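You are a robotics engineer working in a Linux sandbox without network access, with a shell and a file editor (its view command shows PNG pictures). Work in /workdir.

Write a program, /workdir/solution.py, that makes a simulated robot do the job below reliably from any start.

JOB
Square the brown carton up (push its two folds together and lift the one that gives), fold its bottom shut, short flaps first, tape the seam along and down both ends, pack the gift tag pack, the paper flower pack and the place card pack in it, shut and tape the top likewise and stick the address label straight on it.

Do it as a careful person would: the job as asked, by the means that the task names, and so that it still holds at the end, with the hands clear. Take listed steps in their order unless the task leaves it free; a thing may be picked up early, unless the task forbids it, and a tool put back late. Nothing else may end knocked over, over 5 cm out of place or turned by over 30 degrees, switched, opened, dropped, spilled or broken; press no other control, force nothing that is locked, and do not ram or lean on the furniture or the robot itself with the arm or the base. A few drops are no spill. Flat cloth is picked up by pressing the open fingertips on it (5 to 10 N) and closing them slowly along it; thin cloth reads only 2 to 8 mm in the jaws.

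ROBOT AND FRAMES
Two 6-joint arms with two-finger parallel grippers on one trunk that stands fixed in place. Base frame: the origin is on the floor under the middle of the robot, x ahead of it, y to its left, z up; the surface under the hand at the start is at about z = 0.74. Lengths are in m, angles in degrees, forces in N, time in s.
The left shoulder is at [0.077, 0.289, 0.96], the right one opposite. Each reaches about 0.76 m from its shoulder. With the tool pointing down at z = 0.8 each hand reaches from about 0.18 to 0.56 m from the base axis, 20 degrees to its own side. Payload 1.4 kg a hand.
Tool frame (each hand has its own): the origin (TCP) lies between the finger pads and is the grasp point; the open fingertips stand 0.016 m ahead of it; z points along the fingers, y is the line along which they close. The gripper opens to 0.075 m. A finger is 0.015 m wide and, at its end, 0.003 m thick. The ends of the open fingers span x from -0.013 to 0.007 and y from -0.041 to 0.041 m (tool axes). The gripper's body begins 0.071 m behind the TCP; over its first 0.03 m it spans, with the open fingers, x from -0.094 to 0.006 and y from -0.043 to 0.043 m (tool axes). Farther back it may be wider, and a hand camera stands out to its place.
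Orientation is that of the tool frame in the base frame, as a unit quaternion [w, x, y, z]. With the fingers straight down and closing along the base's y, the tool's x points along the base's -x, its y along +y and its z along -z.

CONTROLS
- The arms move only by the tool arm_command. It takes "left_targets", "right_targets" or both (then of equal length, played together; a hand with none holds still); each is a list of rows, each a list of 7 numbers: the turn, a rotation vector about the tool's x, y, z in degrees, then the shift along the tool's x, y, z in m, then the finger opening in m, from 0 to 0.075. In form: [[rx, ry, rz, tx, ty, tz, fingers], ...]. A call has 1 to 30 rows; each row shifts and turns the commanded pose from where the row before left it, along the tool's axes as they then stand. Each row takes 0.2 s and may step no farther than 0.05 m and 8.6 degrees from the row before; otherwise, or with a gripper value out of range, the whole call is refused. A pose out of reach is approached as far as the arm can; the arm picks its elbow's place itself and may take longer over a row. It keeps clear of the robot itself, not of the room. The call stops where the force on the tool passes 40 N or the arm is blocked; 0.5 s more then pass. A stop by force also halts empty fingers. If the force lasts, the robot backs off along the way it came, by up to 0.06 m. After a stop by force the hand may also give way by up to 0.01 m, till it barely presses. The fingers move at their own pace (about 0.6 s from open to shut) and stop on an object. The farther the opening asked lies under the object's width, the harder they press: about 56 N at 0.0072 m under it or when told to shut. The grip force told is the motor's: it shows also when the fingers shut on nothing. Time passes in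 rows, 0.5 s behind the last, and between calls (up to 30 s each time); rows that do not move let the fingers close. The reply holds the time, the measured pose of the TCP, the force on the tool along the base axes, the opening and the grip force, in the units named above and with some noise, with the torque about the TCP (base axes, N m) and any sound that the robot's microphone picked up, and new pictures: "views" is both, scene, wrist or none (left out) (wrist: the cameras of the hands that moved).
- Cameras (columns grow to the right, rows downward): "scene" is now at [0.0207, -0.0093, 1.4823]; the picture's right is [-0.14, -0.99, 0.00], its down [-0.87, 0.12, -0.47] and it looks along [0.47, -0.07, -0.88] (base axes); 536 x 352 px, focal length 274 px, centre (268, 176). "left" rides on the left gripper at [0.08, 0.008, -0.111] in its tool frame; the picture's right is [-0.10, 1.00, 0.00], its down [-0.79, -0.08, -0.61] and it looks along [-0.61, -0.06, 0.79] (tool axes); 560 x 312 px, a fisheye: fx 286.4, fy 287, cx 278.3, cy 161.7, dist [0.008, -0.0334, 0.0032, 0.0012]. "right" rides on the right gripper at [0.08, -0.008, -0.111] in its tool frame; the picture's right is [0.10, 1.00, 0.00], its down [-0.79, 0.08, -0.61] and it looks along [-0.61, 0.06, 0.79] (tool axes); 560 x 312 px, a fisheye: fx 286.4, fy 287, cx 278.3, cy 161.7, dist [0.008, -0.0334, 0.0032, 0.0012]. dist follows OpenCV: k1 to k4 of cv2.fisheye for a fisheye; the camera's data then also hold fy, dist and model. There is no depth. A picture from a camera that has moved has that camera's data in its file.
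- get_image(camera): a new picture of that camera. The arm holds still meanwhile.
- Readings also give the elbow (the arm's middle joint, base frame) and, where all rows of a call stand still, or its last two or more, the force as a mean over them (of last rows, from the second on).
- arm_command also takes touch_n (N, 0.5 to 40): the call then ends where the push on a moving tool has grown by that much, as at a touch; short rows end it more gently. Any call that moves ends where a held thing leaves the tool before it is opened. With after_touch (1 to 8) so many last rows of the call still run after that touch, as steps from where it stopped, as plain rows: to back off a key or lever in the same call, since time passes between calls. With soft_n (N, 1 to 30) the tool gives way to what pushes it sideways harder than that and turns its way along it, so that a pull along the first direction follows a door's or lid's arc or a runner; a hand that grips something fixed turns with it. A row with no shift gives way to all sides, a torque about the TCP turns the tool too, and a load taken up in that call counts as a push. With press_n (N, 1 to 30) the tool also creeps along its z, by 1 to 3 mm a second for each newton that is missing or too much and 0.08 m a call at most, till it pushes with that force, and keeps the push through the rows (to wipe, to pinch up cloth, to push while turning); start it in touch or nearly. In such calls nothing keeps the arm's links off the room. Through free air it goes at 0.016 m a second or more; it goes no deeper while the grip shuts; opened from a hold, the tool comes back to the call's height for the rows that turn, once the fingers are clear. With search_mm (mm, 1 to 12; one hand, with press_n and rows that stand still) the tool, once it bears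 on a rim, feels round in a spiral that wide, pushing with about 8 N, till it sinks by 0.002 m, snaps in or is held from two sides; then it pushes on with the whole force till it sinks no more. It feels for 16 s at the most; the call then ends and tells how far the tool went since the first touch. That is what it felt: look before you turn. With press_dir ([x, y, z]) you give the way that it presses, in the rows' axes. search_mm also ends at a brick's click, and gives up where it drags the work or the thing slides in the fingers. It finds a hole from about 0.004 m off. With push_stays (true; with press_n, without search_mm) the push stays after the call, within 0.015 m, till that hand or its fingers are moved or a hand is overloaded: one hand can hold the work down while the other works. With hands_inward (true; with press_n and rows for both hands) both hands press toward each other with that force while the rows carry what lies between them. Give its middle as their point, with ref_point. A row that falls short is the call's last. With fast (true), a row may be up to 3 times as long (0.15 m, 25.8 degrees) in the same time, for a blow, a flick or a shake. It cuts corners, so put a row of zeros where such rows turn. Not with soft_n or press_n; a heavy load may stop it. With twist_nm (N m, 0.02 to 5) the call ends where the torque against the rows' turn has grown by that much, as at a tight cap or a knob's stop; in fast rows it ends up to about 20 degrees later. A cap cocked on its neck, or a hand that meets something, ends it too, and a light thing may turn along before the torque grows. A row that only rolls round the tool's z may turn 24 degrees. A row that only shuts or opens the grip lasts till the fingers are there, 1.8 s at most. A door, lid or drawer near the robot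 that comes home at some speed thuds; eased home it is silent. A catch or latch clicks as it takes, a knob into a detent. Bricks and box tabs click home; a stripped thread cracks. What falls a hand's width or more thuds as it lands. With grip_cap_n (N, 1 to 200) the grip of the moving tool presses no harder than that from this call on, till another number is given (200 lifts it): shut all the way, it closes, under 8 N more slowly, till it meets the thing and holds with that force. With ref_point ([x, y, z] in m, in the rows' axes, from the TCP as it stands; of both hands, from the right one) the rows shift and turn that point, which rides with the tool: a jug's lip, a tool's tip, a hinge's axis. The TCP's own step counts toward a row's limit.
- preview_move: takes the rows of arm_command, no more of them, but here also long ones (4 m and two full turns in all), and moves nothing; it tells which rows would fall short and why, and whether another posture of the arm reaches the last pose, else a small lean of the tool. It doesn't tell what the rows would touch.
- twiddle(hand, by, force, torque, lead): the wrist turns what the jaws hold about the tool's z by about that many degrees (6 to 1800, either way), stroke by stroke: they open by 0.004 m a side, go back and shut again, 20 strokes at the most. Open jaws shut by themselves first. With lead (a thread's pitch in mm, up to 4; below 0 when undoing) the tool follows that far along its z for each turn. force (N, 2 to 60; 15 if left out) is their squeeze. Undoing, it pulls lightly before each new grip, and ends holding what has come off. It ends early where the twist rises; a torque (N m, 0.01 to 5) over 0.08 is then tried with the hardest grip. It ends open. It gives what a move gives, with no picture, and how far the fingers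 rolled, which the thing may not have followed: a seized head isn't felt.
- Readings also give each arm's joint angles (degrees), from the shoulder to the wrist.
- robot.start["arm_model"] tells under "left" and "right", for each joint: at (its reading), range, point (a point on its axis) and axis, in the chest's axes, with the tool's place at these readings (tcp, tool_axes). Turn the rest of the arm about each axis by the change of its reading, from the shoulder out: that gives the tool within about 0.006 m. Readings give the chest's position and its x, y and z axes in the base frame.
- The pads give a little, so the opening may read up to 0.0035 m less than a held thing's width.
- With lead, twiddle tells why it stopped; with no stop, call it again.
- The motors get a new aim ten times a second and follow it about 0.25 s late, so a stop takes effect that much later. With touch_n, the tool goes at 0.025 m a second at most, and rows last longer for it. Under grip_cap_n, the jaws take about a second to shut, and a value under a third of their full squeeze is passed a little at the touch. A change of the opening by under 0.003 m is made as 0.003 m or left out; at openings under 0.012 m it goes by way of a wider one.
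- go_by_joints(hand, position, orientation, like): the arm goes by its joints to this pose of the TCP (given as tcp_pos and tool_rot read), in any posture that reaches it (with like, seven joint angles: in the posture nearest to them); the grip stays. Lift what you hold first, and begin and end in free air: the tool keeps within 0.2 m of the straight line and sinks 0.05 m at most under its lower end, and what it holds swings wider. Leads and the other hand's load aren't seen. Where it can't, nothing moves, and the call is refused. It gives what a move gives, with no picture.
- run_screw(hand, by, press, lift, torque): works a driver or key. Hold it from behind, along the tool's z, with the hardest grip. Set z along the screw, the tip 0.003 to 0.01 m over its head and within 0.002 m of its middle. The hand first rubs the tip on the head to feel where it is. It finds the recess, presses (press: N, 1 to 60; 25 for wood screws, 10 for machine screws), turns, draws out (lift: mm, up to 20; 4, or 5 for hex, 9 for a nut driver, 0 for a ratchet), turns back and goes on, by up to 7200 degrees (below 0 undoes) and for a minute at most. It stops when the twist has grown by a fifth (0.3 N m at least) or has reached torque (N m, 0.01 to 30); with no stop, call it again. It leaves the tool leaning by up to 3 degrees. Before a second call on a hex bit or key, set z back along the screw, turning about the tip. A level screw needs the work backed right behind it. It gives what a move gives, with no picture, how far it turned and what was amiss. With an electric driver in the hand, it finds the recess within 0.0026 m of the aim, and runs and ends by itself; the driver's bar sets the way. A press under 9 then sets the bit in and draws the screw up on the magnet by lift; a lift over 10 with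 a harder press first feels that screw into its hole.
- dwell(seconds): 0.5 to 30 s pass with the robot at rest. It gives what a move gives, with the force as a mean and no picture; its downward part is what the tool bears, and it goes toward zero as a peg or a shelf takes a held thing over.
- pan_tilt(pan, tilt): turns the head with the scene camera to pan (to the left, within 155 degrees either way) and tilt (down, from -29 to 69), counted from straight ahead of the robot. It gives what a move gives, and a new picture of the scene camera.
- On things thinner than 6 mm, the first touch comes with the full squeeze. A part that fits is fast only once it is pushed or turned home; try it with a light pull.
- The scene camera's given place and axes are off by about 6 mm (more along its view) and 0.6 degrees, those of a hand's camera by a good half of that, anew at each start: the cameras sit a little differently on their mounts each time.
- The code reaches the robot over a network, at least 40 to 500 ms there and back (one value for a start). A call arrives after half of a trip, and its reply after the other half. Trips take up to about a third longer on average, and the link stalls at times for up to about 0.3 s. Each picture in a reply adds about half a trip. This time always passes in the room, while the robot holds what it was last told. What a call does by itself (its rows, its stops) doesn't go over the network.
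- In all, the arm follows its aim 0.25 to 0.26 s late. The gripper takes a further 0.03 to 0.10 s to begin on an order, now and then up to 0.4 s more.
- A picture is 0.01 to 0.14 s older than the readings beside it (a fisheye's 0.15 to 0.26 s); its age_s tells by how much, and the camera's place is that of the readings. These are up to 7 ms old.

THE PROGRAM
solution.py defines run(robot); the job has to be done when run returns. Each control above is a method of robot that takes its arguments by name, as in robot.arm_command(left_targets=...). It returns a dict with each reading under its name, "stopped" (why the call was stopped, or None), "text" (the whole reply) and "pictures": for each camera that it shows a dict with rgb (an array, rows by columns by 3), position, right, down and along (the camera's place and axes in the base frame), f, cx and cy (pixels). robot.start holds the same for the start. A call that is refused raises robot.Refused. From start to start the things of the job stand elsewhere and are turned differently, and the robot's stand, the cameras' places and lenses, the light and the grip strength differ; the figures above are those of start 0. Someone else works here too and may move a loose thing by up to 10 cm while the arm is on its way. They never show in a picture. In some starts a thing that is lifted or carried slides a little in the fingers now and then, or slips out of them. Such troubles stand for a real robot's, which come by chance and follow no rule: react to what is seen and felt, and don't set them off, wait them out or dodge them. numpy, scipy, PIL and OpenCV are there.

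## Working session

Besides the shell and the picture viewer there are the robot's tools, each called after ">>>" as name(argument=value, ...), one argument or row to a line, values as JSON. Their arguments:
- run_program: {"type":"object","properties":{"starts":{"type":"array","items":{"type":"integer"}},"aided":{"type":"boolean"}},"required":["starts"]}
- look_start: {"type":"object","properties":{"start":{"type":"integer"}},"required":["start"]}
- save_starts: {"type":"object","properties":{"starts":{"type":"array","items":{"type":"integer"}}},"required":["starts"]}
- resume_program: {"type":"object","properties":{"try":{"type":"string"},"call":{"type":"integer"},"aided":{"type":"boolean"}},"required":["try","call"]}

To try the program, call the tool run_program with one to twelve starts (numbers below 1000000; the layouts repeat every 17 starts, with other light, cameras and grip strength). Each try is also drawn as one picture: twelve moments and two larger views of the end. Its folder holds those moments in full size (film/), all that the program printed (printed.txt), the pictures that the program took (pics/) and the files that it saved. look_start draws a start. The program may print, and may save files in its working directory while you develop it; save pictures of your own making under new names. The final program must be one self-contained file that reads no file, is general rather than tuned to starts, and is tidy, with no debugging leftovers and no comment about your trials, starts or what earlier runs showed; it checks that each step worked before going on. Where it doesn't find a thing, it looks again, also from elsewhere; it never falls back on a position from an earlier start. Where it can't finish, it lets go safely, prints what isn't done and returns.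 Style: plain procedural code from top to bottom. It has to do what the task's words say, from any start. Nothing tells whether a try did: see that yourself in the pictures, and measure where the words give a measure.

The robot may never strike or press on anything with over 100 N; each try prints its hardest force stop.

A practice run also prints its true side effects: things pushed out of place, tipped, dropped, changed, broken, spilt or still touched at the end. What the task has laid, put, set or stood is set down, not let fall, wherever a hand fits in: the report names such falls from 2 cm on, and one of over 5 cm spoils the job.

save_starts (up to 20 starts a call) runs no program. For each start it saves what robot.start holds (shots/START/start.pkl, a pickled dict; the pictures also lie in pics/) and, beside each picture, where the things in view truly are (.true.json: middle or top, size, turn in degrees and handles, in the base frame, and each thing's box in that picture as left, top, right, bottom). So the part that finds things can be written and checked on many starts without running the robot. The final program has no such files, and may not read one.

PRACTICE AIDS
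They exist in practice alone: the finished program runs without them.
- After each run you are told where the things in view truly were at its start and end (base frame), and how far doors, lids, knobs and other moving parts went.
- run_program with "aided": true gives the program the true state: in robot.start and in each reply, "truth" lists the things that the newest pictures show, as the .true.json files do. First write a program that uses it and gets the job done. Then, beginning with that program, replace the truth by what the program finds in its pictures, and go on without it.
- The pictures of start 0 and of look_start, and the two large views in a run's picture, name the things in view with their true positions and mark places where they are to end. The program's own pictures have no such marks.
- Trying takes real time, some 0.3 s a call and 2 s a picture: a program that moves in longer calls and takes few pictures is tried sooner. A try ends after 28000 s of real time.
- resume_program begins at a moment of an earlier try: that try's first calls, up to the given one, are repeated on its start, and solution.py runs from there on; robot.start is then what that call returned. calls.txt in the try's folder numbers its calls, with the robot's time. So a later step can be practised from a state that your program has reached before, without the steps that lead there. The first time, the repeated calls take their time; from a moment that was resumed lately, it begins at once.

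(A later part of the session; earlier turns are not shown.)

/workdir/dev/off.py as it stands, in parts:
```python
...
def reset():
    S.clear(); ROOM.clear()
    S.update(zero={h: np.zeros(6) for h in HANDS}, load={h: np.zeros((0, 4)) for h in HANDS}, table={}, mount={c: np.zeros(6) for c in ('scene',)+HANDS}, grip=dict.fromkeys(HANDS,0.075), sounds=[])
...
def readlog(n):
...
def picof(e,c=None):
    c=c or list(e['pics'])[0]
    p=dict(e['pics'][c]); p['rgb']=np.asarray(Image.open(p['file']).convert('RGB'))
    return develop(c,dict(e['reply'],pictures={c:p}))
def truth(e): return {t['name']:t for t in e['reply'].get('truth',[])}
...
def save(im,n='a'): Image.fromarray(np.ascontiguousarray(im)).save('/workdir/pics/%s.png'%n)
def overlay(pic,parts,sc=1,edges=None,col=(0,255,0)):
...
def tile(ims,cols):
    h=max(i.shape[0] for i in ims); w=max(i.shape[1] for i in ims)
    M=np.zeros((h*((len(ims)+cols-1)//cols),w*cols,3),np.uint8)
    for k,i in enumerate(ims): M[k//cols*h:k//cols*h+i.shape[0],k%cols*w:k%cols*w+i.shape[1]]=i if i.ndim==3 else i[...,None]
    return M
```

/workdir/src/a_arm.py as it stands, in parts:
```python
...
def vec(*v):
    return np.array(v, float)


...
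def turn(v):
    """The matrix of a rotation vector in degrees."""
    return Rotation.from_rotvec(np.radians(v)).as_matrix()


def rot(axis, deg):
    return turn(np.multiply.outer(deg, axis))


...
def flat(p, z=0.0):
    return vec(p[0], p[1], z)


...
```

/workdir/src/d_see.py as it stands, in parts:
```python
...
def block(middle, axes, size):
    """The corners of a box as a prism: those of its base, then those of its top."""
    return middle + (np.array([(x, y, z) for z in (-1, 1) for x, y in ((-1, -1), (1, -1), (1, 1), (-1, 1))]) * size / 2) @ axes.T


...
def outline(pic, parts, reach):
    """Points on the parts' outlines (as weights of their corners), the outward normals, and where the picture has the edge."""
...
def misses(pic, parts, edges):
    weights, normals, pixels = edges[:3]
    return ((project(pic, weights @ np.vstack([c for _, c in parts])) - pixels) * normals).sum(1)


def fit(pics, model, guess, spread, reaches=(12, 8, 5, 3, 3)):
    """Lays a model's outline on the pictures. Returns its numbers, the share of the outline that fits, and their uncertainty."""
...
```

```bash
cd /workdir; cat dev/job.py
```

```text
def tru(r=None):
    r = r or shot('scene')
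    T = {t['name']: t for t in r['truth']}
    S.setdefault('T', {}).update(T)
    return T


def report(tag=''):
    T = tru()
    a = [t['now'] if 'back' not in n else 180 - t['now'] for n, t in T.items() if n.endswith('wall')]
    fl = ['%s%s %.0f' % (n.split()[2][0], n.split()[3][0].upper(), t['now']) for n, t in T.items() if 'flap' in n]
    c = T.get('brown carton', {})
    print('   ', tag, 'wall', np.round(a[:1], 1), c.get('centre'), c.get('yaw'), c.get('tilt'), 'in', T.get('brown carton inside', {}).get('top'), ' '.join(sorted(fl, key=lambda s: s[1] + s[0])),
          [t for n, t in T.items() if 'tape' in n and 'gun' not in n])
    return T


PARK_G = rot(Z, 35)
PARK_O = vec(0.36, -0.58, 0.769) - PARK_G @ vec(-0.2, 0.033, 0)


def park_gun():
    t = S['T']['blue tape gun']
    G = rot(Z, t['yaw'])
    o = np.array(t['centre']) + G @ vec(0.141, -0.05, 0)
    hold = vec(-0.213, 0.033, -0.005)
    p0, p1 = o + G @ hold, PARK_O + PARK_G @ hold
    go(right=[(p0 + Z * 0.09, G @ DOWN, 0.06), (p0, G @ DOWN)])
    go(right=(None, None, 0.0), hold=2)
    go(right=[(p0 + Z * 0.035, G @ DOWN), (p1 + Z * 0.035, PARK_G @ DOWN), (p1, PARK_G @ DOWN)], step=0.02)
    go(right=(None, None, 0.06), hold=2)
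    go(right=(p1 + Z * 0.09, None))


def square(over=138, shift=0.055):
    t = S['T']['brown carton']
    W = rot(Z, t['yaw'] + 90)
    a, b = W[:, 0], W[:, 1]
    fold = np.array([*t['centre'][:2], 0]) + b * 0.11

    def at(y, z):
        return fold + b * y + Z * z

    def tilt(d):
        return W @ rot(X, d) @ rot(Y, -20) @ DOWN

    def arc(th, tr, f, shift=0.0, d=0.012):
        an = math.radians(th)
        R = tilt(tr)
        c = at(shift - 0.207 - 0.152 * math.cos(an), 0.744 + 0.152 * math.sin(an))
        return push('right', c + d * R[:, 2] - 0.004 * W @ rot(X, tr) @ Y, R, W @ vec(*f))

    def lf(tl, f, shift=0.0, z=0.745, fz=-6):
        return push('left', at(0.006 + shift, z), tilt(-tl), W @ vec(0, -f, fz))
    RL, RR = tilt(-20), tilt(3)
    go(left=(tipat(at(0.004, 0.80), RL), RL, 0.0), right=(tipat(at(-0.38, 0.82), RR), RR, 0.0))
    go(left=(tipat(at(0.006, 0.75), RL), RL, 0.0), right=(tipat(at(-0.38, 0.75), RR), RR, 0.0), step=0.02)
    go(left=lf(20, 2), right=push('right', at(-0.378, 0.742), RR, [0, 0, -2]), step=0.01)
    go(left=lf(20, 18), right=push('right', at(-0.358, 0.742), RR, W @ vec(0, 22, -1)), step=0.012, turn=4)
    go(left=[lf(20, 18), lf(20, 11), lf(20, 6, fz=-4), lf(20, 3, fz=-2), lf(20, 2, z=0.747, fz=0)],
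       right=[arc(9, 3, [0, 22, -1], 0, 0.008), arc(16, 3, [0, 14, -1]), arc(30, 0, [0, 8, -1]), arc(45, -5, [0, 4, -1]), arc(60, -15, [0, 3, -1])], step=0.012, turn=4)
    go(left=[lf(20, 2, z=0.752, fz=0), lf(22, 2, z=0.76, fz=0)], right=[arc(72, -22, [0, 3, -1]), arc(84, -30, [0, 3, -1])], step=0.012, turn=4)
    report('84')
    go(left=lf(25, 3, -shift, z=0.76, fz=0), right=arc(84, -30, [0, 2, -1], -shift), step=0.012, turn=4)
    report('shifted')
    go(left=lf(35, 1, -shift + 0.002, z=0.756, fz=0), right=arc(98, -40, [0, 3, -8], -shift), step=0.012, turn=4)
    report('98')
    R = tilt(-35)
    go(left=[(tipat(at(0.035 - shift, 0.81), R), R), (tipat(at(0.16, 0.92) - a * 0.05, R), R)])
    go(right=[arc(th, -35, [0, 1, -4], -shift) for th in (115, 128, over)], step=0.012, turn=4)
    S['robot'].dwell(seconds=8)
    report('over')
    go(right=[arc(th, -30, [0, 0, -1], -shift) for th in (120, 105, 90)] + [(tipat(at(-0.25 - shift, 0.91), tilt(-25)), tilt(-25)), (tipat(at(-0.30 - shift, 0.93), tilt(-10)), tilt(-10))], step=0.015, turn=5)
    return report('rest')


def clasp_pose(h, spin):
    s = SIDE[h]
    if h == 'left':
        return rot(Y, spin - 60) @ rot(X, -60) @ rot(Z, -90) @ DOWN
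    return rot(Y, spin - 72) @ rot(X, 50) @ rot(Z, -90) @ DOWN


def turn_over(c0, yaw0, c1, yaw1, way):
    """Takes the carton between both hands by its ends and gives it a quarter turn about its length."""
    s0, s1 = (0, 90) if way > 0 else (90, 0)

    def hands(c, yaw, spin, out, f):
        W = rot(Z, yaw)
        return {h: push(h, c + W @ Y * SIDE[h] * (0.111 + out), W @ clasp_pose(h, spin), W @ Y * -SIDE[h] * f + Z * 0.5 * (f > 0), 0.04) for h in HANDS}

    def run(ways, **kw):
        go(**{h: [w[h] for w in ways] for h in HANDS}, **kw)
    top = 0.897
    w = hands(vec(c0[0], c0[1], 0.93), yaw0, s0, 0.05, 0)
    J = {h: jway(h, *w[h]) for h in HANDS}
    go(**J, turn=8.5, step=0.045)
    run([hands(c0, yaw0, s0, 0.03, 0)])
    run([hands(c0, yaw0, s0, 0.0, 1), hands(c0, yaw0, s0, 0.0, 7)], step=0.01)
    ways = []
    for k in np.linspace(0, 1, 7):
        c = c0 + (c1 - c0) * k
        c[2] = top - 0.015 * (k in (0, 1))
        ways.append(hands(c, yaw0 + (yaw1 - yaw0) * k, s0 + (s1 - s0) * k, 0, 7))
    run(ways + [hands(c1 - Z * 0.004, yaw1, s1, 0, 7)], step=0.015, turn=5)
    report('turned')
    run([hands(c1, yaw1, s1, 0, 0), hands(c1, yaw1, s1, 0.04, 0)], step=0.012)


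def stand_up(c0, yaw0, c1, yaw1):
    """Pinches the upper flap that faces the robot and stands the carton on its far end."""
    def pinch(hinge, yaw, slope, g, out=0.0):
        F = rot(Z, yaw) @ rot(Y, slope)
        z = F @ rot(Z, -10) @ X
        return hinge - F[:, 0] * (0.052 + out), frame(z, np.cross(-F[:, 2], z)), g
    W0, W1 = rot(Z, yaw0), rot(Z, yaw1)
    h0 = vec(*c0[:2], 0.894) + W0 @ vec(-0.0455, 0, 0)
    low = h0 + W0 @ vec(-0.012, 0, -0.022)
    go(right=jway('right', *pinch(low + Z * 0.02, yaw0, 35, 0.07, 0.07)), step=0.045, turn=8.5)
    go(right=[pinch(low, yaw0, 35, 0.07, 0.04), pinch(low, yaw0, 35, 0.07)], step=0.02)
    go(right=pinch(h0, yaw0, 35, 0.0), hold=3, step=0.01)
    report('pinched')
    foot = vec(*c1[:2], TABLE) + W1 @ vec(-0.075, 0, 0)

    def over(t, lift=0.0):
        return foot + W1 @ rot(Y, t) @ vec(-0.167, 0, 0.15) + Z * lift
    mid = (h0 + over(68)) / 2
    go(right=[pinch(vec(mid[0], mid[1], 0.96), (yaw0 + yaw1) / 2, 60, 0.0), pinch(over(68, 0.02), yaw1, 75, 0.0)], step=0.02, turn=6)
    report('hung')
    go(right=[pinch(over(68), yaw1, 75, 0.0), pinch(over(78), yaw1, 76, 0.0), pinch(over(90), yaw1, 76, 0.0)], step=0.012, turn=5)
    report('stood')
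    go(right=pinch(over(90), yaw1, 76, 0.05), hold=2)
    go(right=pinch(over(90), yaw1, 65, 0.05, 0.055), step=0.02)
    report('free')


def short_flaps(c, yaw, rim, over=130, wait=6):
    W = rot(Z, yaw)

    def tip(h, a, r=0.047, out=0.0):
        s = SIDE[h]
        F = W @ rot(X, s * a)
        return vec(*c[:2], rim - 0.004) + W @ Y * s * 0.108 + F @ vec(0, s * (0.004 + out), r)
    R = {}
    for h in HANDS:
        wish = W @ rot(X, -SIDE[h] * 38) @ rot(Z, -SIDE[h] * 90) @ DOWN
        R[h] = wish @ posture(h, [tip(h, 0, out=0.03), tip(h, 60), tip(h, over)], [wish] * 3, stiff=(1, 3, 1))
        print(h, rotvec(wish.T @ R[h]))

    def way(h, *a, **k):
        return tipat(tip(h, *a, **k), R[h]), R[h], 0.0
    go(**{h: jway(h, *way(h, 0, 0.10, 0.04)) for h in HANDS}, step=0.045, turn=8.5)
    go(**{h: [way(h, 0, out=0.03)] for h in HANDS}, step=0.02)
    go(**{h: [way(h, 0)] + [way(h, a) for a in (15, 30, 45)] for h in HANDS}, step=0.01)
    report('45')
    go(**{h: [way(h, a) for a in (60, 75, 90)] for h in HANDS}, step=0.01)
    report('90')
    go(**{h: [way(h, a) for a in (105, 120, over)] for h in HANDS}, step=0.01)
    S['robot'].dwell(seconds=wait)
    report('over')
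    go(**{h: [way(h, a) for a in (110, 90, 70, 50)] + [way(h, 30, 0.11, 0.02)] for h in HANDS}, step=0.015)
    report('rest')


def long_flaps(c, yaw, rim, wait=10):
    W = rot(Z, yaw)
    R = {'left': W @ rot(X, -45) @ rot(Y, -35) @ rot(Z, -90) @ DOWN, 'right': W @ rot(X, 46) @ rot(Y, -4) @ DOWN}

    def way(h, a, fu=0, fv=0, up=0.0):
        s, an = SIDE[h], math.radians(a)
        u = 0.076 * math.sin(an) - 0.025
        v = max(0.076 * math.cos(an) - 0.008, u / max(math.tan(an), 1e-3) + 0.003)
        return push(h, vec(*c[:2], rim + v + up) + W @ vec(s * (0.076 - u), s * 0.035, 0), R[h], W @ vec(-s * fu, 0, -fv), 0.0)

    def run(ways, **kw):
        go(**{h: [way(h, *w) for w in ways] for h in HANDS}, **kw)
    go(**{h: [(S['cmd'][h][0] * (1, 1, 0) + Z * (rim + 0.11), None)] + jway(h, *way(h, 0, up=0.03)) for h in HANDS}, step=0.03)
    run([(0, 0, 0, 0.005), (0, 1, 1), (10, 2.5, 6), (20, 3, 8)], step=0.008)
    report('20')
    run([(32, 3, 8), (45, 2, 7)], step=0.01)
    report('45')
    run([(60, 1, 7), (75, 0.5, 7), (90, 0, 8)], step=0.01)
    S['robot'].dwell(seconds=wait)
    report('90')
    run([(75,), (60,), (50,), (45, 0, 0, 0.04)], step=0.015)
    report('rest')


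def get_gun():
    t = S['T']['blue tape gun']
    G = rot(Z, t['yaw'])
    o = np.array(t['centre']) + G @ vec(0.141, -0.05, 0)
    go(right=jway('right', o + G @ GP + Z * 0.10, G @ GR, 0.06), turn=8.5, step=0.045)
    go(right=(o + G @ GP, G @ GR), step=0.02)
    go(right=(None, None, 0.0), hold=2)
    go(right=gun_way(o + Z * 0.17, G), step=0.03)


def hold_seam(c, yaw, rim, w=0.06, f=12):
    W = rot(Z, yaw)
    R = W @ rot(X, -48) @ rot(Z, -90) @ DOWN
    p = vec(*c[:2], rim) + W @ Y * w
    go(left=[(tipat(p + Z * 0.08, R), R, 0.045)])
    go(left=[push('left', p + Z * 0.04, R, -Z * 2), push('left', p + Z * 0.02, R, -Z * 8), push('left', p + Z * 0.003, R, -Z * f)], step=0.012)


def gun_true():
    T = S['T']
    t = T.get('blue tape gun')
    o, G = gun_read()
    print('      gun read', o.round(3), 'true', t['centre'], 'exp', (o - G @ vec(0.141, -0.05, 0)).round(3), [n for n in T if 'tape' in n])


def sync(h, p, R):
    S['last'] = S['robot'].go_by_joints(hand=h, position=[float(v) for v in p], orientation=mat_to_quat(R))
    S['n'] += 1
    S['cmd'][h] = (np.asarray(p, float), R)


def put_gun(o=PARK_O, G=PARK_G):
    go(right=[gun_way(o + Z * 0.17, G), gun_way(o + Z * 0.03, G)], step=0.04)
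    go(right=[gun_way(o + Z * 0.006, G), (o + G @ GP, G @ GR)], step=0.01)
    go(right=(None, None, 0.06), hold=2)
    go(right=(o + G @ GP + Z * 0.12, G @ GR))


def aim(az, tilt, roll):
    return rot(Z, az) @ rot(Y, -tilt) @ rot(Z, roll - az) @ DOWN


def spin(c0, c1, psi0, psi1, rim, loc, n):
    R = {'left': aim(-45, 50, 0), 'right': aim(42, 34, 0)}

    def way(h, k, out=0.0, up=0.0):
        W = rot(Z, psi0 + (psi1 - psi0) * k)
        return tipat(c0 + (c1 - c0) * k + Z * (rim - 0.02 + up) + W @ (vec(*loc, 0) + vec(*n, 0) * (0.005 + out)) * SIDE[h], R[h]), R[h], 0.0
    go(**{h: jway(h, *way(h, 0, 0.015, 0.045)) for h in HANDS}, step=0.045, turn=8.5)
    go(**{h: [way(h, 0, 0.015), way(h, 0)] + [way(h, k) for k in np.linspace(0, 1, 10)[1:]] + [way(h, 1, 0.015), way(h, 1, 0.02, 0.06)] for h in HANDS}, step=0.02)


def box_true(rim):
    T = report()
    t = T['brown carton']
    return vec(*t['centre'][:2], 0) + rot(Z, t['yaw']) @ Y * (0.0755 if t['centre'][2] > 0.83 else -0.0755), (t['yaw'] + 90 + 90) % 180 - 90


def take_gun(o=PARK_O, G=PARK_G):
    go(right=jway('right', o + G @ GP + Z * 0.10, G @ GR, 0.06), turn=8.5, step=0.045)
    go(right=(o + G @ GP, G @ GR), step=0.02)
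    go(right=(None, None, 0.0), hold=2)
    go(right=gun_way(o + Z * 0.17, G), step=0.03)


def swing(o0, G0, o1, G1, n=8):
    v = np.radians(rotvec(G0.T @ G1))
    return [gun_way(o0 + (o1 - o0) * k, G0 @ Rot.from_rotvec(v * k).as_matrix()) for k in np.linspace(0, 1, n + 1)[1:]]


def settle(h, p, R, g=None):
    q, Q = pose(h)
    d = p - q
    go(**{h: (S['cmd'][h][0] + d, None, g)})


def seam_hand(c, psi, rim, up, f, back=0.0):
    W = rot(Z, psi)
    return push('left', c + W @ Y * 0.07 + Z * (rim + up), W @ rot(X, -48) @ rot(Z, -90) @ DOWN, -Z * f - W @ Y * back, 0.052)


def hold_seam(c, psi, rim):
    go(left=jway('left', *seam_hand(c, psi, rim, 0.08, 0)), step=0.045, turn=8.5)
    go(left=[seam_hand(c, psi, rim, *w) for w in ((0.04, 2), (0.02, 8), (0.003, 13))], step=0.012)


def unhold(c, psi, rim):
    go(left=[seam_hand(c, psi, rim, 0.003, 0), seam_hand(c, psi, rim, 0.07, 0)], step=0.02)


def take_gun(o=PARK_O, G=PARK_G):
    go(right=jway('right', o + G @ GP + Z * 0.10, G @ GR, 0.06), turn=8.5, step=0.045)
    go(right=(o + G @ GP + Z * 0.01, G @ GR), step=0.02)
    settle('right', o + G @ GP, G @ GR)
    go(right=(None, None, 0.0), hold=2)
    go(right=gun_way(o + Z * 0.06, G), step=0.02)


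def put_gun(o0, G0, o=PARK_O, G=PARK_G):
    go(right=swing(o0, G0, o + Z * 0.06, G), step=0.045)
    d = (o - gun_read()[0]) * (1, 1, 0)
    go(right=[gun_way(o + d + Z * 0.006, G), (o + d + G @ GP, G @ GR)], step=0.015)
    go(right=(None, None, 0.06), hold=2)
    go(right=(o + G @ GP + Z * 0.12, G @ GR))


def strip(c, psi, rim, e=96, F=7):
    W = rot(Z, psi); u = W @ Y; n = W @ X
    G = gun_axes(u, e)
    off = vec(0, 0, 0.012)
    def at(s, z): return c + u * s + Z * (rim + z) + off
    def do(*ws, step=0.01, back=0):
        r = go(right=[gun_way(at(s, z), G, f) for s, z, f in ws], left=[seam_hand(c, psi, rim, 0.003, 13, back)], step=step)
        o, _ = gun_read()
        print(ws[-1][:2], 'read s %.3f z %.3f v %.3f' % ((o - c) @ u, o[2] - rim, (o - c) @ n), force('right'), heard(r))
        return (o - c) @ u, o[2] - rim, (o - c) @ n
    N = np.zeros(3)
    go(right=swing(PARK_O + Z * 0.06, PARK_G, at(-0.22, 0.05), G), step=0.045)
    s, z0, v = do((0.0, 0.05, N), step=0.03)
    off -= n * v
    shot('left')
    s, z, v = do((0.0, -0.008, N))
    off[2] = z - 0.0125 - (z0 - 0.05 - off[2])
    print('off', off)
    s, z, v = do((0.0, 0.0125, -Z * F), (0.025, 0.0125, -Z * F))
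    off -= n * v
    shot('left')
    s, z, v = do((-0.05, 0.0125, -Z * F))
    off -= n * v
    s, z1, v = do((-0.11, 0.0125, -Z * F))
    shot('left')
    for k in range(4):
        s, z, v = do((-0.135 - 0.012 * k, 0.0125, -Z * F))
        if z < z1 - 0.012:
            break
    s, z, v = do((-0.14, -0.025, N), step=0.02)
    off -= n * v
    s, z, v = do((-0.1225, -0.025, u * 6), back=6)
    off -= n * v
    do((-0.1225, -0.06, u * 6 - Z), back=6)
    do((-0.1225, -0.01, u * 6 + Z), back=6)
    do((-0.1225, 0.02, u * 6 + Z), back=6)
    do((-0.12, 0.045, N), (-0.23, 0.05, N), step=0.03)
    return at(-0.23, 0.05), G


def half_turn(c1, rim):
    c, psi = box_true(rim)
    spin(c, c1, psi, -102, rim, (-0.075, 0.075), (-1, 0))
    c, psi = box_true(rim)
    spin(c, c1, psi % 180, -5, rim, (0.055, 0.11), (0, 1))
    return box_true(rim)


def flip(c0, psi0, c1, F=10):
    RR = aim(60, 45, 0)

    def way(c, psi, z, th, b, out, f):
        B = rot(Z, psi) @ rot(Y, th - 12)
        u = B @ Y
        R = B @ rot(X, b - 90) @ rot(Z, -90) @ DOWN
        edge = R[:, 0] * (0.005 if b > 5 else -0.007 if b < -5 else 0)
        return {'left': push('left', c + Z * z + u * (0.111 + out) - edge, R, -u * f + Z * 0.06 * f, 0.05),
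                'right': push('right', c + Z * z - u * (0.113 + out), RR, u * f + Z * 0.06 * f, 0.0)}

    def run(ways, **kw):
        go(**{h: [w[h] for w in ways] for h in HANDS}, **kw)
    w = way(c0, psi0, 0.93, 0, 30, 0.04, 0)
    go(**{h: jway(h, *w[h]) for h in HANDS}, turn=8.5, step=0.045)
    run([way(c0, psi0, 0.847, 0, 28, 0.025, 0)], step=0.025)
    run([way(c0, psi0, 0.847, 0, 28, 0.0, 1), way(c0, psi0, 0.847, 0, 28, 0.0, F)], step=0.01)
    report('clasped')
    ways = [way(c0, psi0, 0.87, 0, 28, 0, F)]
    for k in np.linspace(0, 1, 13)[1:]:
        ways.append(way(c0 + (c1 - c0) * min(1, 2 * k), np.interp(k, [0, 0.5, 1], [psi0, -10, -20]), np.interp(k, [0, 0.15, 0.6, 1], [0.87, 0.895, 0.895, 0.83]),
                        180 * k, np.interp(k, [0, 0.5, 1], [28, -5, -40]), 0, F))
    run(ways[:7], step=0.015, turn=6)
    report('half')
    run(ways[7:], step=0.015, turn=6)
    report('turned')
    run([way(c1, -20, 0.796, 180, -40, 0, F)], step=0.008)
    report('down')
    run([way(c1, -20, 0.80, 180, -40, 0, 0), way(c1, -20, 0.81, 180, -40, 0.025, 0), way(c1, -20, 0.93, 180, -40, 0.04, 0)], step=0.015)
    report('free')


def resync(up=0.0):
    if up:
        go(**{h: (S['cmd'][h][0] + Z * up, None) for h in HANDS})
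    for h in HANDS:
        sync(h, *pose(h))


def quarter_turn(c0, psi0, c1, psi1, F=8):
    CL = {'left': rot(X, -52) @ rot(Z, -88) @ DOWN, 'right': rot(X, 44) @ rot(Z, -66) @ DOWN}

    def way(c, psi, th, out, f):
        W = rot(Z, psi)
        return {h: push(h, c + W @ Y * SIDE[h] * (0.115 + out), W @ rot(Y, th - 73) @ CL[h], -W @ Y * SIDE[h] * f + Z * 0.06 * f, 0.0) for h in HANDS}

    def run(ways, **kw):
        go(**{h: [w[h] for w in ways] for h in HANDS}, **kw)
    top = max(c0[2], c1[2]) + 0.045
    run([way(c0 + Z * 0.03, psi0, 10, 0.03, 0), way(c0, psi0, 0, 0.025, 0)], step=0.025)
    run([way(c0, psi0, 0, 0.0, 1), way(c0, psi0, 0, 0.0, F)], step=0.01)
    ways = []
    for k in np.linspace(0, 1, 7):
        c = c0 + (c1 - c0) * k
        c[2] = np.interp(k, [0, 0.25, 0.6, 1], [c0[2] + 0.02, top, top, c1[2] + 0.02])
        ways.append(way(c, psi0 + (psi1 - psi0) * k, 90 * k, 0, F))
    run(ways[:3], step=0.015, turn=6)
    if report('30')['brown carton']['tilt'] in (0, 1, 2, 88, 89, 90):
        run([way(c0 + Z * 0.045, psi0, 30, 0.03, 0)])
        return S['T']
    run(ways[3:], step=0.015, turn=6)
    report('turned')
    run([way(c1 - Z * 0.008, psi1, 90, 0, F), way(c1 - Z * 0.004, psi1, 90, 0, 0), way(c1, psi1, 90, 0.03, 0), way(c1 + Z * 0.04, psi1, 70, 0.035, 0)], step=0.012)
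    return report('free')


def flip(c0, psi0, c1, F=8, z0=0.805, dx=-0.015, g=0.0):
    RR = aim(60, 45, 0)

    def way(c, psi, z, th, b, out, f):
        B = rot(Z, psi) @ rot(Y, th - 12)
        u = B @ Y
        R = B @ rot(X, b - 90) @ rot(Z, -90) @ DOWN
        return {'left': push('left', c + Z * z + u * (0.112 + out), R, -u * f + Z * 0.1 * f, g),
                'right': push('right', c + Z * z - u * (0.112 + out), RR, u * f + Z * 0.1 * f, 0.0)}

    def run(ways, **kw):
        go(**{h: [w[h] for w in ways] for h in HANDS}, **kw)
    c0 = c0 + rot(Z, psi0) @ X * dx
    w = way(c0, psi0, 0.93, 0, 30, 0.04, 0)
    go(**{h: jway(h, *w[h]) for h in HANDS}, turn=8.5, step=0.045)
    run([way(c0, psi0, z0, 0, 30, 0.025, 0)], step=0.025)
    run([way(c0, psi0, z0, 0, 30, 0.0, 1), way(c0, psi0, z0, 0, 30, 0.0, F)], step=0.01)
    report('clasped')
    ways = [way(c0, psi0, z0 + 0.04, 0, 30, 0, F)]
    z1 = TABLE + 0.907 - z0
    for k in np.linspace(0, 1, 13)[1:]:
        ways.append(way(c0 + (c1 - c0) * min(1, 2 * k), np.interp(k, [0, 0.5, 1], [psi0, -10, -20]), np.interp(k, [0, 0.3, 0.8, 1], [z0 + 0.04, 0.89, 0.89, z1 + 0.03]),
                        180 * k, np.interp(k, [0, 0.5, 1], [28, -5, -35]), 0, F))
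    for i in range(0, 13, 2):
        run(ways[max(0, i - 1):i + 1], step=0.015, turn=6)
        report(i * 15)
    run([way(c1, -20, z1 - 0.008, 180, -35, 0, F)], step=0.008)
    report('down')
    run([way(c1, -20, z1, 180, -35, 0, 0), way(c1, -20, z1, 180, -35, 0.025, 0), way(c1, -20, 0.95, 180, -35, 0.04, 0)], step=0.015)
    report('free')


def flip(c0, psi0, c1, F=8, z0=0.805, dx=-0.012):
    RR = aim(60, 45, 0)

    def way(c, psi, z, th, out, f):
        B = rot(Z, psi) @ rot(Y, th - 20)
        u = B @ Y
        R = B @ rot(X, np.interp(th, [0, 75, 130], [30, 5, -15]) - 90) @ rot(Z, -90) @ DOWN
        return {'left': push('left', c + Z * z + u * (0.112 + out), R, -u * f + Z * 0.1 * f, 0.0),
                'right': push('right', c + Z * z - u * (0.112 + out), RR, u * f + Z * 0.1 * f, 0.0)}

    def run(ways, **kw):
        go(**{h: [w[h] for w in ways] for h in HANDS}, **kw)
    c0 = c0 + rot(Z, psi0) @ X * dx
    w = way(c0, psi0, 0.93, 0, 0.04, 0)
    go(**{h: jway(h, *w[h]) for h in HANDS}, turn=8.5, step=0.045)
    run([way(c0, psi0, z0, 0, 0.025, 0)], step=0.025)
    run([way(c0, psi0, z0, 0, 0.0, 1), way(c0, psi0, z0, 0, 0.0, F)], step=0.01)
    z1 = TABLE + 0.907 - z0
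    for k, z, th in ((0.3, 0.845, 25), (0.6, 0.858, 55), (0.8, 0.87, 90), (0.9, 0.892, 125)):
        run([way(c0 + (c1 - c0) * k, psi0 * (1 - k), z, th, 0, F)], step=0.008, turn=6)
    run([way(c1, 0, z1 - 0.008, 130, 0, F)], step=0.008)
    run([way(c1, 0, z1, 130, 0, 0), way(c1, 0, z1, 130, 0.025, 0), way(c1, 0, 0.95, 100, 0.04, 0)], step=0.015)
    report('free')


def short_flaps(c, yaw, rim, over=150, waits=(4,), r0=0.058):
    W = rot(Z, yaw)

    def tip(h, a, r=r0, out=0.0):
        s = SIDE[h]
        F = W @ rot(X, s * a)
        return vec(*c[:2], rim - 0.004) + W @ Y * s * 0.108 + F @ vec(0, s * (0.004 + out), r)
    R = {}
    for h in HANDS:
        wish = W @ rot(X, -SIDE[h] * 26) @ rot(Z, -SIDE[h] * 90) @ DOWN
        R[h] = wish @ posture(h, [tip(h, 0, out=0.03), tip(h, 60), tip(h, over)], [wish] * 3, stiff=(1, 3, 1))
        print(h, rotvec(wish.T @ R[h]))

    def way(h, *a, **k):
        return tipat(tip(h, *a, **k), R[h]), R[h], 0.0
    go(**{h: jway(h, *way(h, 0, 0.11, 0.06)) for h in HANDS}, step=0.045, turn=8.5)
    go(**{h: [way(h, 0, 0.045, 0.06)] for h in HANDS}, step=0.02)
    go(**{h: [way(h, 0, 0.05)] + [way(h, a) for a in (15, 30, 45, 60, 75, 90)] for h in HANDS}, step=0.01)
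    report('90')
    for wait in waits:
        go(**{h: [way(h, a) for a in (90, 105, 120, over)] for h in HANDS}, step=0.01)
        S['robot'].dwell(seconds=wait)
        report('over')
        go(**{h: [way(h, a) for a in (110, 90, 70, 50)] for h in HANDS}, step=0.015)
        report('rest after %s' % wait)
    go(**{h: [way(h, 20, 0.10, 0.03)] for h in HANDS}, step=0.015)


def spread(c, yaw, rim, wait=2):
    W = rot(Z, yaw)
    R = {'left': W @ rot(X, -45) @ rot(Y, -35) @ rot(Z, -90) @ DOWN, 'right': W @ rot(X, 46) @ rot(Y, -4) @ DOWN}

    def way(h, a, fu=0, fv=0, up=0.0):
        s, an = SIDE[h], math.radians(a)
        u = 0.076 * math.sin(an) - 0.025
        v = 0.076 * math.cos(an) - 0.012
        return push(h, vec(*c[:2], rim + v + up) + W @ vec(-s * (0.076 + u), s * 0.02, 0), R[h], W @ vec(-s * fu, 0, -fv), 0.0)

    def run(ways, **kw):
        go(**{h: [way(h, *w) for w in ways] for h in HANDS}, **kw)
    go(**{h: [(S['cmd'][h][0] * (1, 1, 0) + Z * (rim + 0.12), None)] + jway(h, *way(h, 0, up=0.04)) for h in HANDS}, step=0.03)
    run([(0, 0, 0, 0.005), (0, 1, 1), (10, 2.5, 5)], step=0.008)
    run([(20, 3, 6), (28, 3, 6)], step=0.008)
    S['robot'].dwell(seconds=wait)
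    run([(10,), (0,), (0, 0, 0, 0.05)], step=0.015)
    report('rest')
```

```bash
cd /workdir; cat /tmp/c.py; cat dev/off.py dev/c1.py dev/z_dev.py dev/y_dev.py dev/mk.sh; cat dev/q4.py; nproc
```

```text
exec(open('/workdir/dev/off.py').read())
L=readlog('061_start0'); e=L[-1]; print(read_joints('right',e['reply']), e['reply']['right_tcp_pos'], [x[0] for x in links('right',read_joints('right',e['reply']))])
print(room_gap('right',read_joints('right',e['reply'])))
def flat_parts(c,yaw):
    W=rot(Z,yaw)
    return [('brown',block(flat(c,0.742)+W@X*-0.075,W,vec(0.22,0.245,0.004))),('brown',block(flat(c,0.7465)+W@X*-0.11,W,vec(0.15,0.237,0.003))),('brown',block(flat(c,0.7505)+W@X*0.075,W,vec(0.22,0.245,0.005)))]
ims=[];out=[]
for run in ('061_start0','061_start3','061_start9','061_start13'):
    reset(); L=readlog(run); T={}
    for e in L: T.update(truth(e))
    a,b=vec(*T['brown carton']['centre']),vec(*T['brown carton back wall']['centre'])
    c=(a+b)/2; yaw=(T['brown carton']['yaw']+np.degrees(np.arctan2(*(b-a)[1::-1])))/2
    P=flat_parts(c,yaw)
    for e in L:
        if not e['pics']: continue
        pic=picof(e)
        def model(x):
            D=pic['axes']@turn(x[:3])@pic['axes'].T
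            return [(k,(v-pic['at']-x[3:]/1000)@D+pic['at']) for k,v in P]
        sc=pic['camera']=='scene'
        x,share,sd=fit([pic],model,np.zeros(6),[0.5]*3+[4]*3 if sc else [4]*3+[15]*3,(8,5,3,3) if sc else (30,20,12,8,5,3,3,3))
        out.append((run,pic['camera'],pic['joints'],x,share,sd,pic['axes'],pic['at']))
        if run=='061_start3':
            ims.append(overlay(pic,model(x),1,outline(pic,model(x),3)))
            print(pic['camera'][0],pic['joints'].get(pic['camera'],np.zeros(1)).round(),x.round(1),round(share,2),sd.round(1))
pickle.dump(out,open('/tmp/cal.pkl','wb'))
save(tile([ims[k] for k in (0,1,3,5,8,12,16,19,24)],3))
import json, glob, pickle, os, time
for _f in sorted(glob.glob('/workdir/src/?_*.py')): exec(compile(open(_f).read(),_f,'exec'))
from PIL import Image
np.set_printoptions(precision=4, suppress=True, linewidth=200)
def reset():
    S.clear(); ROOM.clear()
    S.update(zero={h: np.zeros(6) for h in HANDS}, load={h: np.zeros((0, 4)) for h in HANDS}, table={}, mount={c: np.zeros(6) for c in ('scene',)+HANDS}, grip=dict.fromkeys(HANDS,0.075), sounds=[])
reset()
def rd(n): return glob.glob('/workdir/runs/%s*'%n)[0]
def readlog(n):
    f=open(rd(n)+'/log.pkl','rb'); L=[]
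    while True:
        try: L.append(pickle.load(f))
        except EOFError: break
    for a,b in zip(L,L[1:]): b['reply']={**{k:v for k,v in a['reply'].items() if k!='truth'},**b['reply']}
    files={}
    for g in sorted(glob.glob(rd(n)+'/pics/*.png')):
        b=os.path.basename(g)
        if not b.startswith('000_'): files.setdefault(b[:-4].split('_')[1],[]).append(g)
    for c in files:
        E=[e for e in L if c in e['pics']]
        for e,g in zip(E[::-1],files[c][::-1]): e['pics'][c]['file']=g
    return L
def picof(e,c=None):
    c=c or list(e['pics'])[0]
    p=dict(e['pics'][c]); p['rgb']=np.asarray(Image.open(p['file']).convert('RGB'))
    return develop(c,dict(e['reply'],pictures={c:p}))
def truth(e): return {t['name']:t for t in e['reply'].get('truth',[])}
def stateat(n,call):
    f=open(rd(n)+'/state.pkl','rb')
    while True:
        k,st,room,tr=pickle.load(f)
        if k==call: S.update(st); ROOM.clear(); ROOM.update(room); return tr
def save(im,n='a'): Image.fromarray(np.ascontiguousarray(im)).save('/workdir/pics/%s.png'%n)
def overlay(pic,parts,sc=1,edges=None,col=(0,255,0)):
    im=cv2.resize(pic['rgb'],None,fx=sc,fy=sc,interpolation=cv2.INTER_CUBIC).copy()
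    t=np.linspace(0,1,9)[:,None]
    for _,c in parts:
        for a,b in rim_edges(pic,c):
            px=(np.clip(project(pic,c[a]*t+c[b]*(1-t)),-2000,2000)+0.5)*sc-0.5
            cv2.polylines(im,[np.round(px*8).astype(np.int32)],False,col,1,cv2.LINE_AA,3)
    if edges is not None:
        for p in edges[2]: cv2.circle(im,tuple(np.round((p+0.5)*sc-0.5).astype(int).tolist()),1,(255,0,255),-1)
    return im
def tile(ims,cols):
    h=max(i.shape[0] for i in ims); w=max(i.shape[1] for i in ims)
    M=np.zeros((h*((len(ims)+cols-1)//cols),w*cols,3),np.uint8)
    for k,i in enumerate(ims): M[k//cols*h:k//cols*h+i.shape[0],k%cols*w:k%cols*w+i.shape[1]]=i if i.ndim==3 else i[...,None]
    return M


def run(robot):
    begin(robot)
    AWAY = {h: (vec(0.15, SIDE[h] * 0.56, 1.0), rot(Z, SIDE[h] * 70) @ DOWN, []) for h in HANDS}
    ROOM['all'] = [(vec(0.45, 0, 0.74), np.eye(3), vec(0.3, 0.7, 0.08))]
    ROOM['wall'] = [(vec(0.45, -0.9, 1), np.eye(3), vec(1, 0.15, 1))]
    travel(**AWAY)
    call('pan_tilt', pan=-15, tilt=60)
    t = TRUTH['brown carton']
    W = rot(Z, t['yaw'])
    c = vec(*t['centre']) + W @ X * 0.075
    ROOM['leaflet'] = [(vec(c[0] + 0.35, -0.15, 0.85), np.eye(3), vec(0.14, 0.3, 0.16))]
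    rim = np.array([c + W @ vec(0.185 * a, 0.1225 * b, 0) for k in np.linspace(-1, 1, 6) for a, b in ((k, 1), (k, -1), (1, k), (-1, k))])
    rng = np.random.default_rng(0)
    for h in ('right', 'left'):
        pic = dict(robot.start['pictures'][h], camera=h, joints={h: read_joints(h, robot.start)})
        p0, R0 = fk(h, pic['joints'][h])
        at, axes = R0.T @ (vec(*pic['position']) - p0), R0.T @ frame(pic['along'], vec(*pic['right']))
        Q = rng.uniform((-40, -30, 30, -80, 25, -110), (75, 70, 150, 80, 155, 110), (60000, 6))
        P, R = fk(h, Q)
        loc = np.einsum('nkj,nji->nki', rim[None] - (P + R @ at)[:, None], R @ axes)
        px = project(dict(pic, at=NOTHING, axes=np.eye(3)), loc)
        ok = (px[..., 0] > 15) & (px[..., 0] < 545) & (px[..., 1] > 5) & (px[..., 1] < 190)
        cam = P + R @ at
        keep = (ok.mean(1) > 0.8) & (np.linalg.norm(cam - c, axis=1) < 0.46) & (cam[:, 2] > 0.94)
        Q = Q[keep]
        Q = Q[(room_gap(h, Q) > 0.04) & (arm_gap({h: Q, OTHER[h]: true_joints(OTHER[h])}) > 0.08)]
        chosen = [Q[0]]
        while len(chosen) < 11:
            chosen.append(Q[np.argmax(np.linalg.norm((Q[:, None] - np.array(chosen)) * (1.5, 1.5, 1, 1, 1, 0.6), axis=2).min(1))])
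        order, q = [], true_joints(h)
        while chosen:
            q = chosen.pop(int(np.argmin([np.linalg.norm(q - a) for a in chosen])))
            order.append(q)
        print(h, len(Q))
        for k, q in enumerate(order):
            travel(**{h: (*fk(h, q), [])})
            fingers(h, 0.075, 0)
            call('get_image', camera=h)
            if k == 5:
                for sg in (1, -1):
                    play({h: joint_rows(h, np.linspace(q, q + sg * vec(2, -2, 2, 4, 4, 4), 5))[1:]})
                    play({h: joint_rows(h, np.linspace(q + sg * vec(2, -2, 2, 4, 4, 4), q, 5))[1:]}, hold=1)
                    call('get_image', camera=h)
        call('get_image', camera='scene')
        travel(**{h: AWAY[h]})


import pickle as _pk, base64 as _b64
np.set_printoptions(precision=4, suppress=True, linewidth=200)
TRUTH = {}


class Proxy:
    """Dev only: counts and logs calls, keeps the program's state before each of them."""

    def __init__(self, robot):
        self.r = robot
        self.start = robot.start
        self.n = RESUME_CALL
        TRUTH.update({t['name']: t for t in robot.start.get('truth', [])})

    def keep(self):
        st = {k: v for k, v in S.items() if k not in ('robot', 'reply')}
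        with open('state.pkl', 'ab') as f:
            _pk.dump((self.n, st, ROOM, TRUTH), f)

    def __getattr__(self, name):
        f = getattr(self.r, name)
        if name == 'Refused':
            return f

        def call(**kw):
            self.keep()
            r = f(**kw)
            self.n += 1
            TRUTH.update({t['name']: t for t in r.get('truth', [])})
            import sys
            fr = sys._getframe(1); tags = []
            while fr:
                tags.append('%s:%d' % (fr.f_code.co_name, fr.f_lineno)); fr = fr.f_back
            with open('log.pkl', 'ab') as g:
                _pk.dump(dict(n=self.n, name=name, kw=kw, tags=tags, aim=dict(S.get('aim', {})), zero=dict(S.get('zero', {})), reply={k: v for k, v in r.items() if k != 'pictures'},
                              pics={c: {a: b for a, b in p.items() if a != 'rgb'} for c, p in r.get('pictures', {}).items()}), g)
            odd = [l for l in r['text'].split('\n') if not l.startswith(('t:', 'left_', 'right_', 'chest', 'head', 'left joints', 'right joints', 'pictures', 'stops so far', 'heard'))]
            if odd and name == 'arm_command':
                print('  #%d' % self.n, [t for t in tags[:6] if t.split(':')[0] not in ('call', 'play', 'go', 'travel')][:2], ' | '.join(odd)[:150])
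            return r
        return call


_begin, _run = begin, run


def begin(robot):
    _begin(robot)
    if RESUME:
        st, room, tr = _pk.loads(_b64.b64decode(RESUME))
        S.update(st); ROOM.update(room); TRUTH.update({**tr, **TRUTH})


def run(robot):
    p = Proxy(robot)
    try:
        _run(p)
    finally:
        p.keep()

#!/bin/bash
# mk.sh [X.py] [RUNDIR CALL]: dev build; mk.sh final: clean build
cd /workdir
if [ "$1" = final ]; then cat src/?_*.py > solution.py; python3 -m py_compile solution.py && date; exit; fi
cat src/?_*.py dev/y_dev.py > solution.py; [ -n "$1" ] && [ "$1" != - ] && cat dev/$1 >> solution.py
python3 - "$2" "$3" >> solution.py <<'PY'
import sys,glob,pickle,base64
if sys.argv[1]:
    call=int(sys.argv[2])
    f=open(glob.glob('/workdir/runs/%s*'%sys.argv[1])[0]+'/state.pkl','rb'); st=None
    while True:
        try: n,*s=pickle.load(f)
        except EOFError: break
        if n==call: st=s
    assert st is not None
    print('\nRESUME_CALL=%d\nRESUME=%r'%(call,base64.b64encode(pickle.dumps(st))))
else: print('\nRESUME_CALL=0\nRESUME=None')
PY
cat dev/z_dev.py >> solution.py; python3 -m py_compile solution.py && date


def spread_short(c, yaw, rim, wait=2):
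    W = rot(Z, yaw)
    R = {h: W @ rot(X, -SIDE[h] * 45) @ rot(Z, -SIDE[h] * 90) @ DOWN for h in HANDS}

    def way(h, a, fu=0, fv=0, up=0.0):
        s, an = SIDE[h], math.radians(a)
        u = 0.076 * math.sin(an) - 0.025
        v = 0.076 * math.cos(an) - 0.02
        return push(h, vec(*c[:2], rim + v + up) + W @ Y * s * (0.112 + u), R[h], W @ vec(0, s * fu, -fv), 0.0)

    def run(ways, **kw):
        go(**{h: [way(h, *w) for w in ways] for h in HANDS}, **kw)
    go(**{h: jway(h, *way(h, 0, up=0.05)) for h in HANDS}, step=0.04)
    run([(0, 0, 0, 0.005), (0, 1, 1), (10, 2, 3), (25, 2, 4), (45, 2, 4)], step=0.01)
    S['robot'].dwell(seconds=wait)
    report('45')
    run([(20,), (0,), (0, 0, 0, 0.05)], step=0.02)
    report('rest')


def grasp_for(h, p, yaw):
    best = None
    for k in (0, 180):
        for pitch in (0, -10, 10):
            R = rot(Z, yaw + k) @ rot(Y, pitch) @ DOWN
            m = min(ik(h, p + Z * dz, R)[1] for dz in (0, 0.07))
            sc = min(m, 12) - abs(pitch) * 0.3
            if best is None or sc > best[0]:
                best = (sc, m, R)
    return best[1:]


def pick(h, p, R, w):
    go(**{h: [(S['cmd'][h][0] * (1, 1, 0) + Z * 0.97, None)] + jway(h, p + Z * 0.16, R, 0.075) + [(p + Z * 0.04, R)]}, step=0.045, turn=8.5)
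    settle(h, p + Z * 0.04, R)
    go(**{h: (S['cmd'][h][0] - Z * 0.04, None)}, step=0.02)
    go(**{h: (None, None, w - 0.007)}, hold=2)
    go(**{h: (p + Z * 0.06, R)}, step=0.03)


def packs_now():
    T = tru()
    print('   ', [(n[:5], t['centre'], t['yaw'], t['tilt']) for n, t in T.items() if 'pack' in n])


def pack(name, c, psi, x, roll, turn, floor, stage):
    t = S['T'][name]
    L, w, hgt = t['size']
    top = TABLE + hgt
    p, yaw = vec(*t['centre'][:2], top - 0.002), t['yaw']
    m, R = grasp_for('right', p, yaw)
    print(name, m)
    if m < 5:
        m, R = grasp_for('left', p, yaw)
        print('ferry', m)
        pick('left', p, R, w)
        q = vec(*stage, p[2])
        Q = rot(Z, (0 - yaw + 90) % 180 - 90) @ R
        go(left=[(q + Z * 0.06, Q), (q + Z * 0.002, Q)], step=0.025)
        go(left=(None, None, 0.075), hold=2)
        go(left=[(q + Z * 0.07, Q), (vec(0.3, 0.25, 0.93), DOWN)])
        packs_now()
        t = S['T'][name]
        p, yaw = vec(*t['centre'][:2], top - 0.002), t['yaw']
        m, R = grasp_for('right', p, yaw)
    pick('right', p, R, w)
    W = rot(Z, psi)
    Q0 = W @ rot(Z, turn) @ DOWN
    Q = W @ rot(Y, -np.sign(x) * roll) @ rot(Z, turn) @ DOWN
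    q = vec(*c[:2], floor + 0.004 + 0.028 * math.sin(math.radians(roll)) + (hgt - 0.002) * math.cos(math.radians(roll))) + W @ vec(x, 0.003 if turn else 0, 0)
    mid = q - W @ X * x * (0.6 if turn else 0)
    go(right=[(vec(*p[:2], 0.965), R)] + [(vec(*mid[:2], 0.965), Q)], step=0.04)
    shot('right')
    go(right=[(mid + Z * 0.03, Q), (q, Q)], step=0.02)
    shot('right')
    packs_now()
    go(right=(None, None, w + 0.009), hold=2)
    go(right=[(q - Q[:, 2] * 0.035, Q), (vec(*mid[:2], 0.95), Q)], step=0.025)
    shot('right')
    packs_now()
    report()


def run(robot):
    init(robot); S['quiet'] = 2
    resync(0.07)
    c, psi = box_true(0.907)
    flip(c, psi, vec(0.44, -0.17, 0))
    rim = 0.833
    c, psi = box_true(rim)
    spread(c, psi, rim)
    spread_short(c, psi, rim)
    go(left=jway('left', vec(0.3, 0.25, 0.96), DOWN))
    c, psi = box_true(rim)
    print(c, psi, S['n'])
    S['quiet'] = 0
    pack('gift tag pack', c, psi, 0.028, 15, 90, 0.748, (0.36, 0.02))
    S['quiet'] = 2
    c, psi = box_true(rim)
    pack('paper flower pack', c, psi, -0.027, 15, 90, 0.748, (0.36, 0.02))
    c, psi = box_true(rim)
    pack('place card pack', c, psi, -0.022, 0, 0, 0.782, (0.36, 0.02))
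    c, psi = box_true(rim)
    short_flaps(c, psi, rim, over=150, waits=(6,))
    long_flaps(c, psi, rim, wait=3)
2
```

```bash
cd /workdir; cat > /tmp/c.py <<'E'
exec(open('/workdir/dev/off.py').read())
def flat_parts(c,yaw):
    W=rot(Z,yaw)
    L=W@rot(Y,-2.0)
    P=[]
    def add(x,z,A,size): P.append(('brown',block(flat(c,z)+W@X*x,A,vec(*size))))
    add(-0.075,0.742,W,(0.214,0.243,0.003)); add(-0.075,0.742,W,(0.222,0.091,0.004))
    add(-0.11,0.7475,L,(0.146,0.237,0.003)); add(-0.11,0.7475,L,(0.152,0.091,0.004))
    add(0.11,0.7465,W,(0.146,0.237,0.003))
    add(0.075,0.7505,W,(0.214,0.243,0.003)); add(0.075,0.7495,W,(0.222,0.091,0.006))
    return P
ims=[];out=[]
for run in ('061_start0','061_start3','061_start9','061_start13'):
    reset(); L=readlog(run); T={}
    for e in L: T.update(truth(e))
    a,b=vec(*T['brown carton']['centre']),vec(*T['brown carton back wall']['centre'])
    c=(a+b)/2; yaw=(T['brown carton']['yaw']+np.degrees(np.arctan2(*(b-a)[1::-1])))/2
    print(run,c,yaw,T['brown carton']['yaw'])
    P=flat_parts(c,yaw)
    for e in L:
        if not e['pics']: continue
        pic=picof(e)
        def model(x):
            D=pic['axes']@turn(x[:3])@pic['axes'].T
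            return [(k,(v-pic['at']-x[3:]/1000)@D+pic['at']) for k,v in P]
        sc=pic['camera']=='scene'
        x,share,sd=fit([pic],model,np.zeros(6),[0.5]*3+[4]*3 if sc else [4]*3+[15]*3,(8,5,3,3) if sc else (30,20,12,8,5,3,3,3))
        ed=outline(pic,model(x),3)
        pts=ed[0]@np.vstack([v for _,v in P])
        keep={k:v for k,v in pic.items() if k not in('rgb','warm','green','light','free','maps')}
        out.append(dict(run=run,pic=keep,x=x,share=share,sd=sd,pts=pts,nrm=ed[1],px=ed[2],c=c,yaw=yaw,rms=np.sqrt(np.median(misses(pic,model(x),ed)**2))))
        if run=='061_start3':
            ims.append(overlay(pic,model(x),1,ed))
            print(pic['camera'][0],pic['joints'].get(pic['camera'],np.zeros(1)).round(),x.round(1),round(share,2),round(out[-1]['rms'],2))
pickle.dump(out,open('/tmp/cal.pkl','wb'))
save(tile([ims[k] for k in (1,5,16,19)],2))
E
time python3 /tmp/c.py
```

```text
061_start0 [ 0.417  -0.225   0.7465] -90.0 -90.0
061_start3 [ 0.361  -0.2675  0.7465] -59.24782497652049 -59.0
s [0.] [-0.2  0.5 -0.1 -1.1 -1.8 -0.7] 0.91 0.34
r [ -9. -18. 114.  74.  95. -25.] [ 0.4  1.6 -0.8 -0.3 -4.5 -0.4] 0.71 0.42
r [-18.  -6. 125.  58.  77. -51.] [ 0.4  1.9 -0.8  3.1 -3.   0.7] 0.57 0.43
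r [  0. -19. 140.  52.  76. -37.] [ 1.   1.5 -0.9  2.8 -4.   1.4] 0.65 0.5
r [ 16. -29. 120.  79.  74.   1.] [ 1.   0.5 -1.3 -0.  -2.9  0.2] 0.62 0.39
r [ 40. -25. 139.  53. 105.  41.] [ 0.7  0.9 -2.2 -1.1 -7.7  0.3] 0.62 0.31
r [ 54.   2. 115.  60.  98.  47.] [ 0.6  0.  -2.4  0.5 -5.7 -1.5] 0.65 0.35
r [ 54.   2. 115.  61.  98.  48.] [ 0.8 -0.  -2.4  0.9 -4.  -0.5] 0.61 0.35
r [ 54.   2. 115.  60.  98.  47.] [ 0.8 -0.2 -2.2  1.6 -4.4 -1.4] 0.63 0.37
r [ 42. -12. 114.  79. 105.  82.] [-0.   0.7 -1.9 -5.5 -4.5  0.6] 0.69 0.3
r [ 63.  25.  97.  73. 112.  76.] [-0.1 -0.1 -2.   0.3 -3.4 -2.4] 0.61 0.46
r [ 74.  -4. 122.  48. 136. 108.] [-0.8  1.2 -2.8 -1.1 -6.5 -9.2] 0.66 0.36
r [-36.  -9. 109.  70.  74. -72.] [-0.9  1.9 -0.5  1.7 -3.6 -8.5] 0.66 0.32
r [-24. -21. 131.  65.  74. -81.] [-0.3  1.7 -0.7  4.  -2.  -2. ] 0.64 0.4
s [0.] [-0.2  0.4 -0.1 -1.  -1.9 -0.9] 0.88 0.3
l [40. 35. 67. 63. 86. -1.] [-1.7  1.8 -4.3 -8.  -7.3 -1.2] 0.62 0.26
l [ 42.  17. 103.  37.  87.  13.] [-1.5  1.6 -4.5 -6.8 -7.5  1.5] 0.61 0.33
l [ 71.  19.  92.  52. 111.  28.] [-0.9  1.4 -5.4 -9.1 -8.5 -2.9] 0.64 0.38
l [62. 22. 82. 46. 85. 81.] [-0.1  1.3 -4.1 -5.9 -9.8  6.8] 0.67 0.34
l [ 71.  15. 102.   6.  97. 100.] [ 0.3  1.2 -3.7 -6.4 -3.2  3.7] 0.54 0.33
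l [52. 45. 42. 69. 65. 94.] [ 0.4  0.5 -3.7 -1.1 -0.1  2.4] 0.58 0.28
l [52. 44. 43. 68. 65. 94.] [ 0.4  0.7 -3.6 -1.5 -2.1  3.1] 0.61 0.31
l [52. 45. 42. 68. 65. 94.] [ 0.3  0.5 -3.7 -0.9 -0.7  2.1] 0.61 0.31
l [ 43.  12. 111.  37.  60. -44.] [ -2.    2.6  -2.4 -14.4  -1.2   0.7] 0.71 0.39
l [ 43.  12. 117.   8.  70. -83.] [ -1.3   3.4  -2.  -10.4   5.3  -3.4] 0.73 0.38
l [ 55.   1. 130.  -4.  97. -45.] [ -1.9   2.7  -2.9 -12.7  -2.1  -1.4] 0.77 0.4
l [  46.   25.   89.   65.   78. -109.] [ -0.5   4.2  -1.9 -10.8   8.8  -0.8] 0.71 0.39
l [ 52.  37.  51.  61.  79. -96.] [-0.7  3.6 -2.6 -8.8  4.8 -2.5] 0.64 0.27
s [0.] [-0.2  0.5 -0.1 -1.2 -1.9 -0.6] 0.92 0.36
061_start9 [ 0.464  -0.2595  0.7465] -117.87927030053001 -118.0
061_start13 [ 0.529  -0.13    0.7465] -76.94539590092285 -77.0
real	0m9.046s
user	0m9.109s
sys	0m0.116s
```

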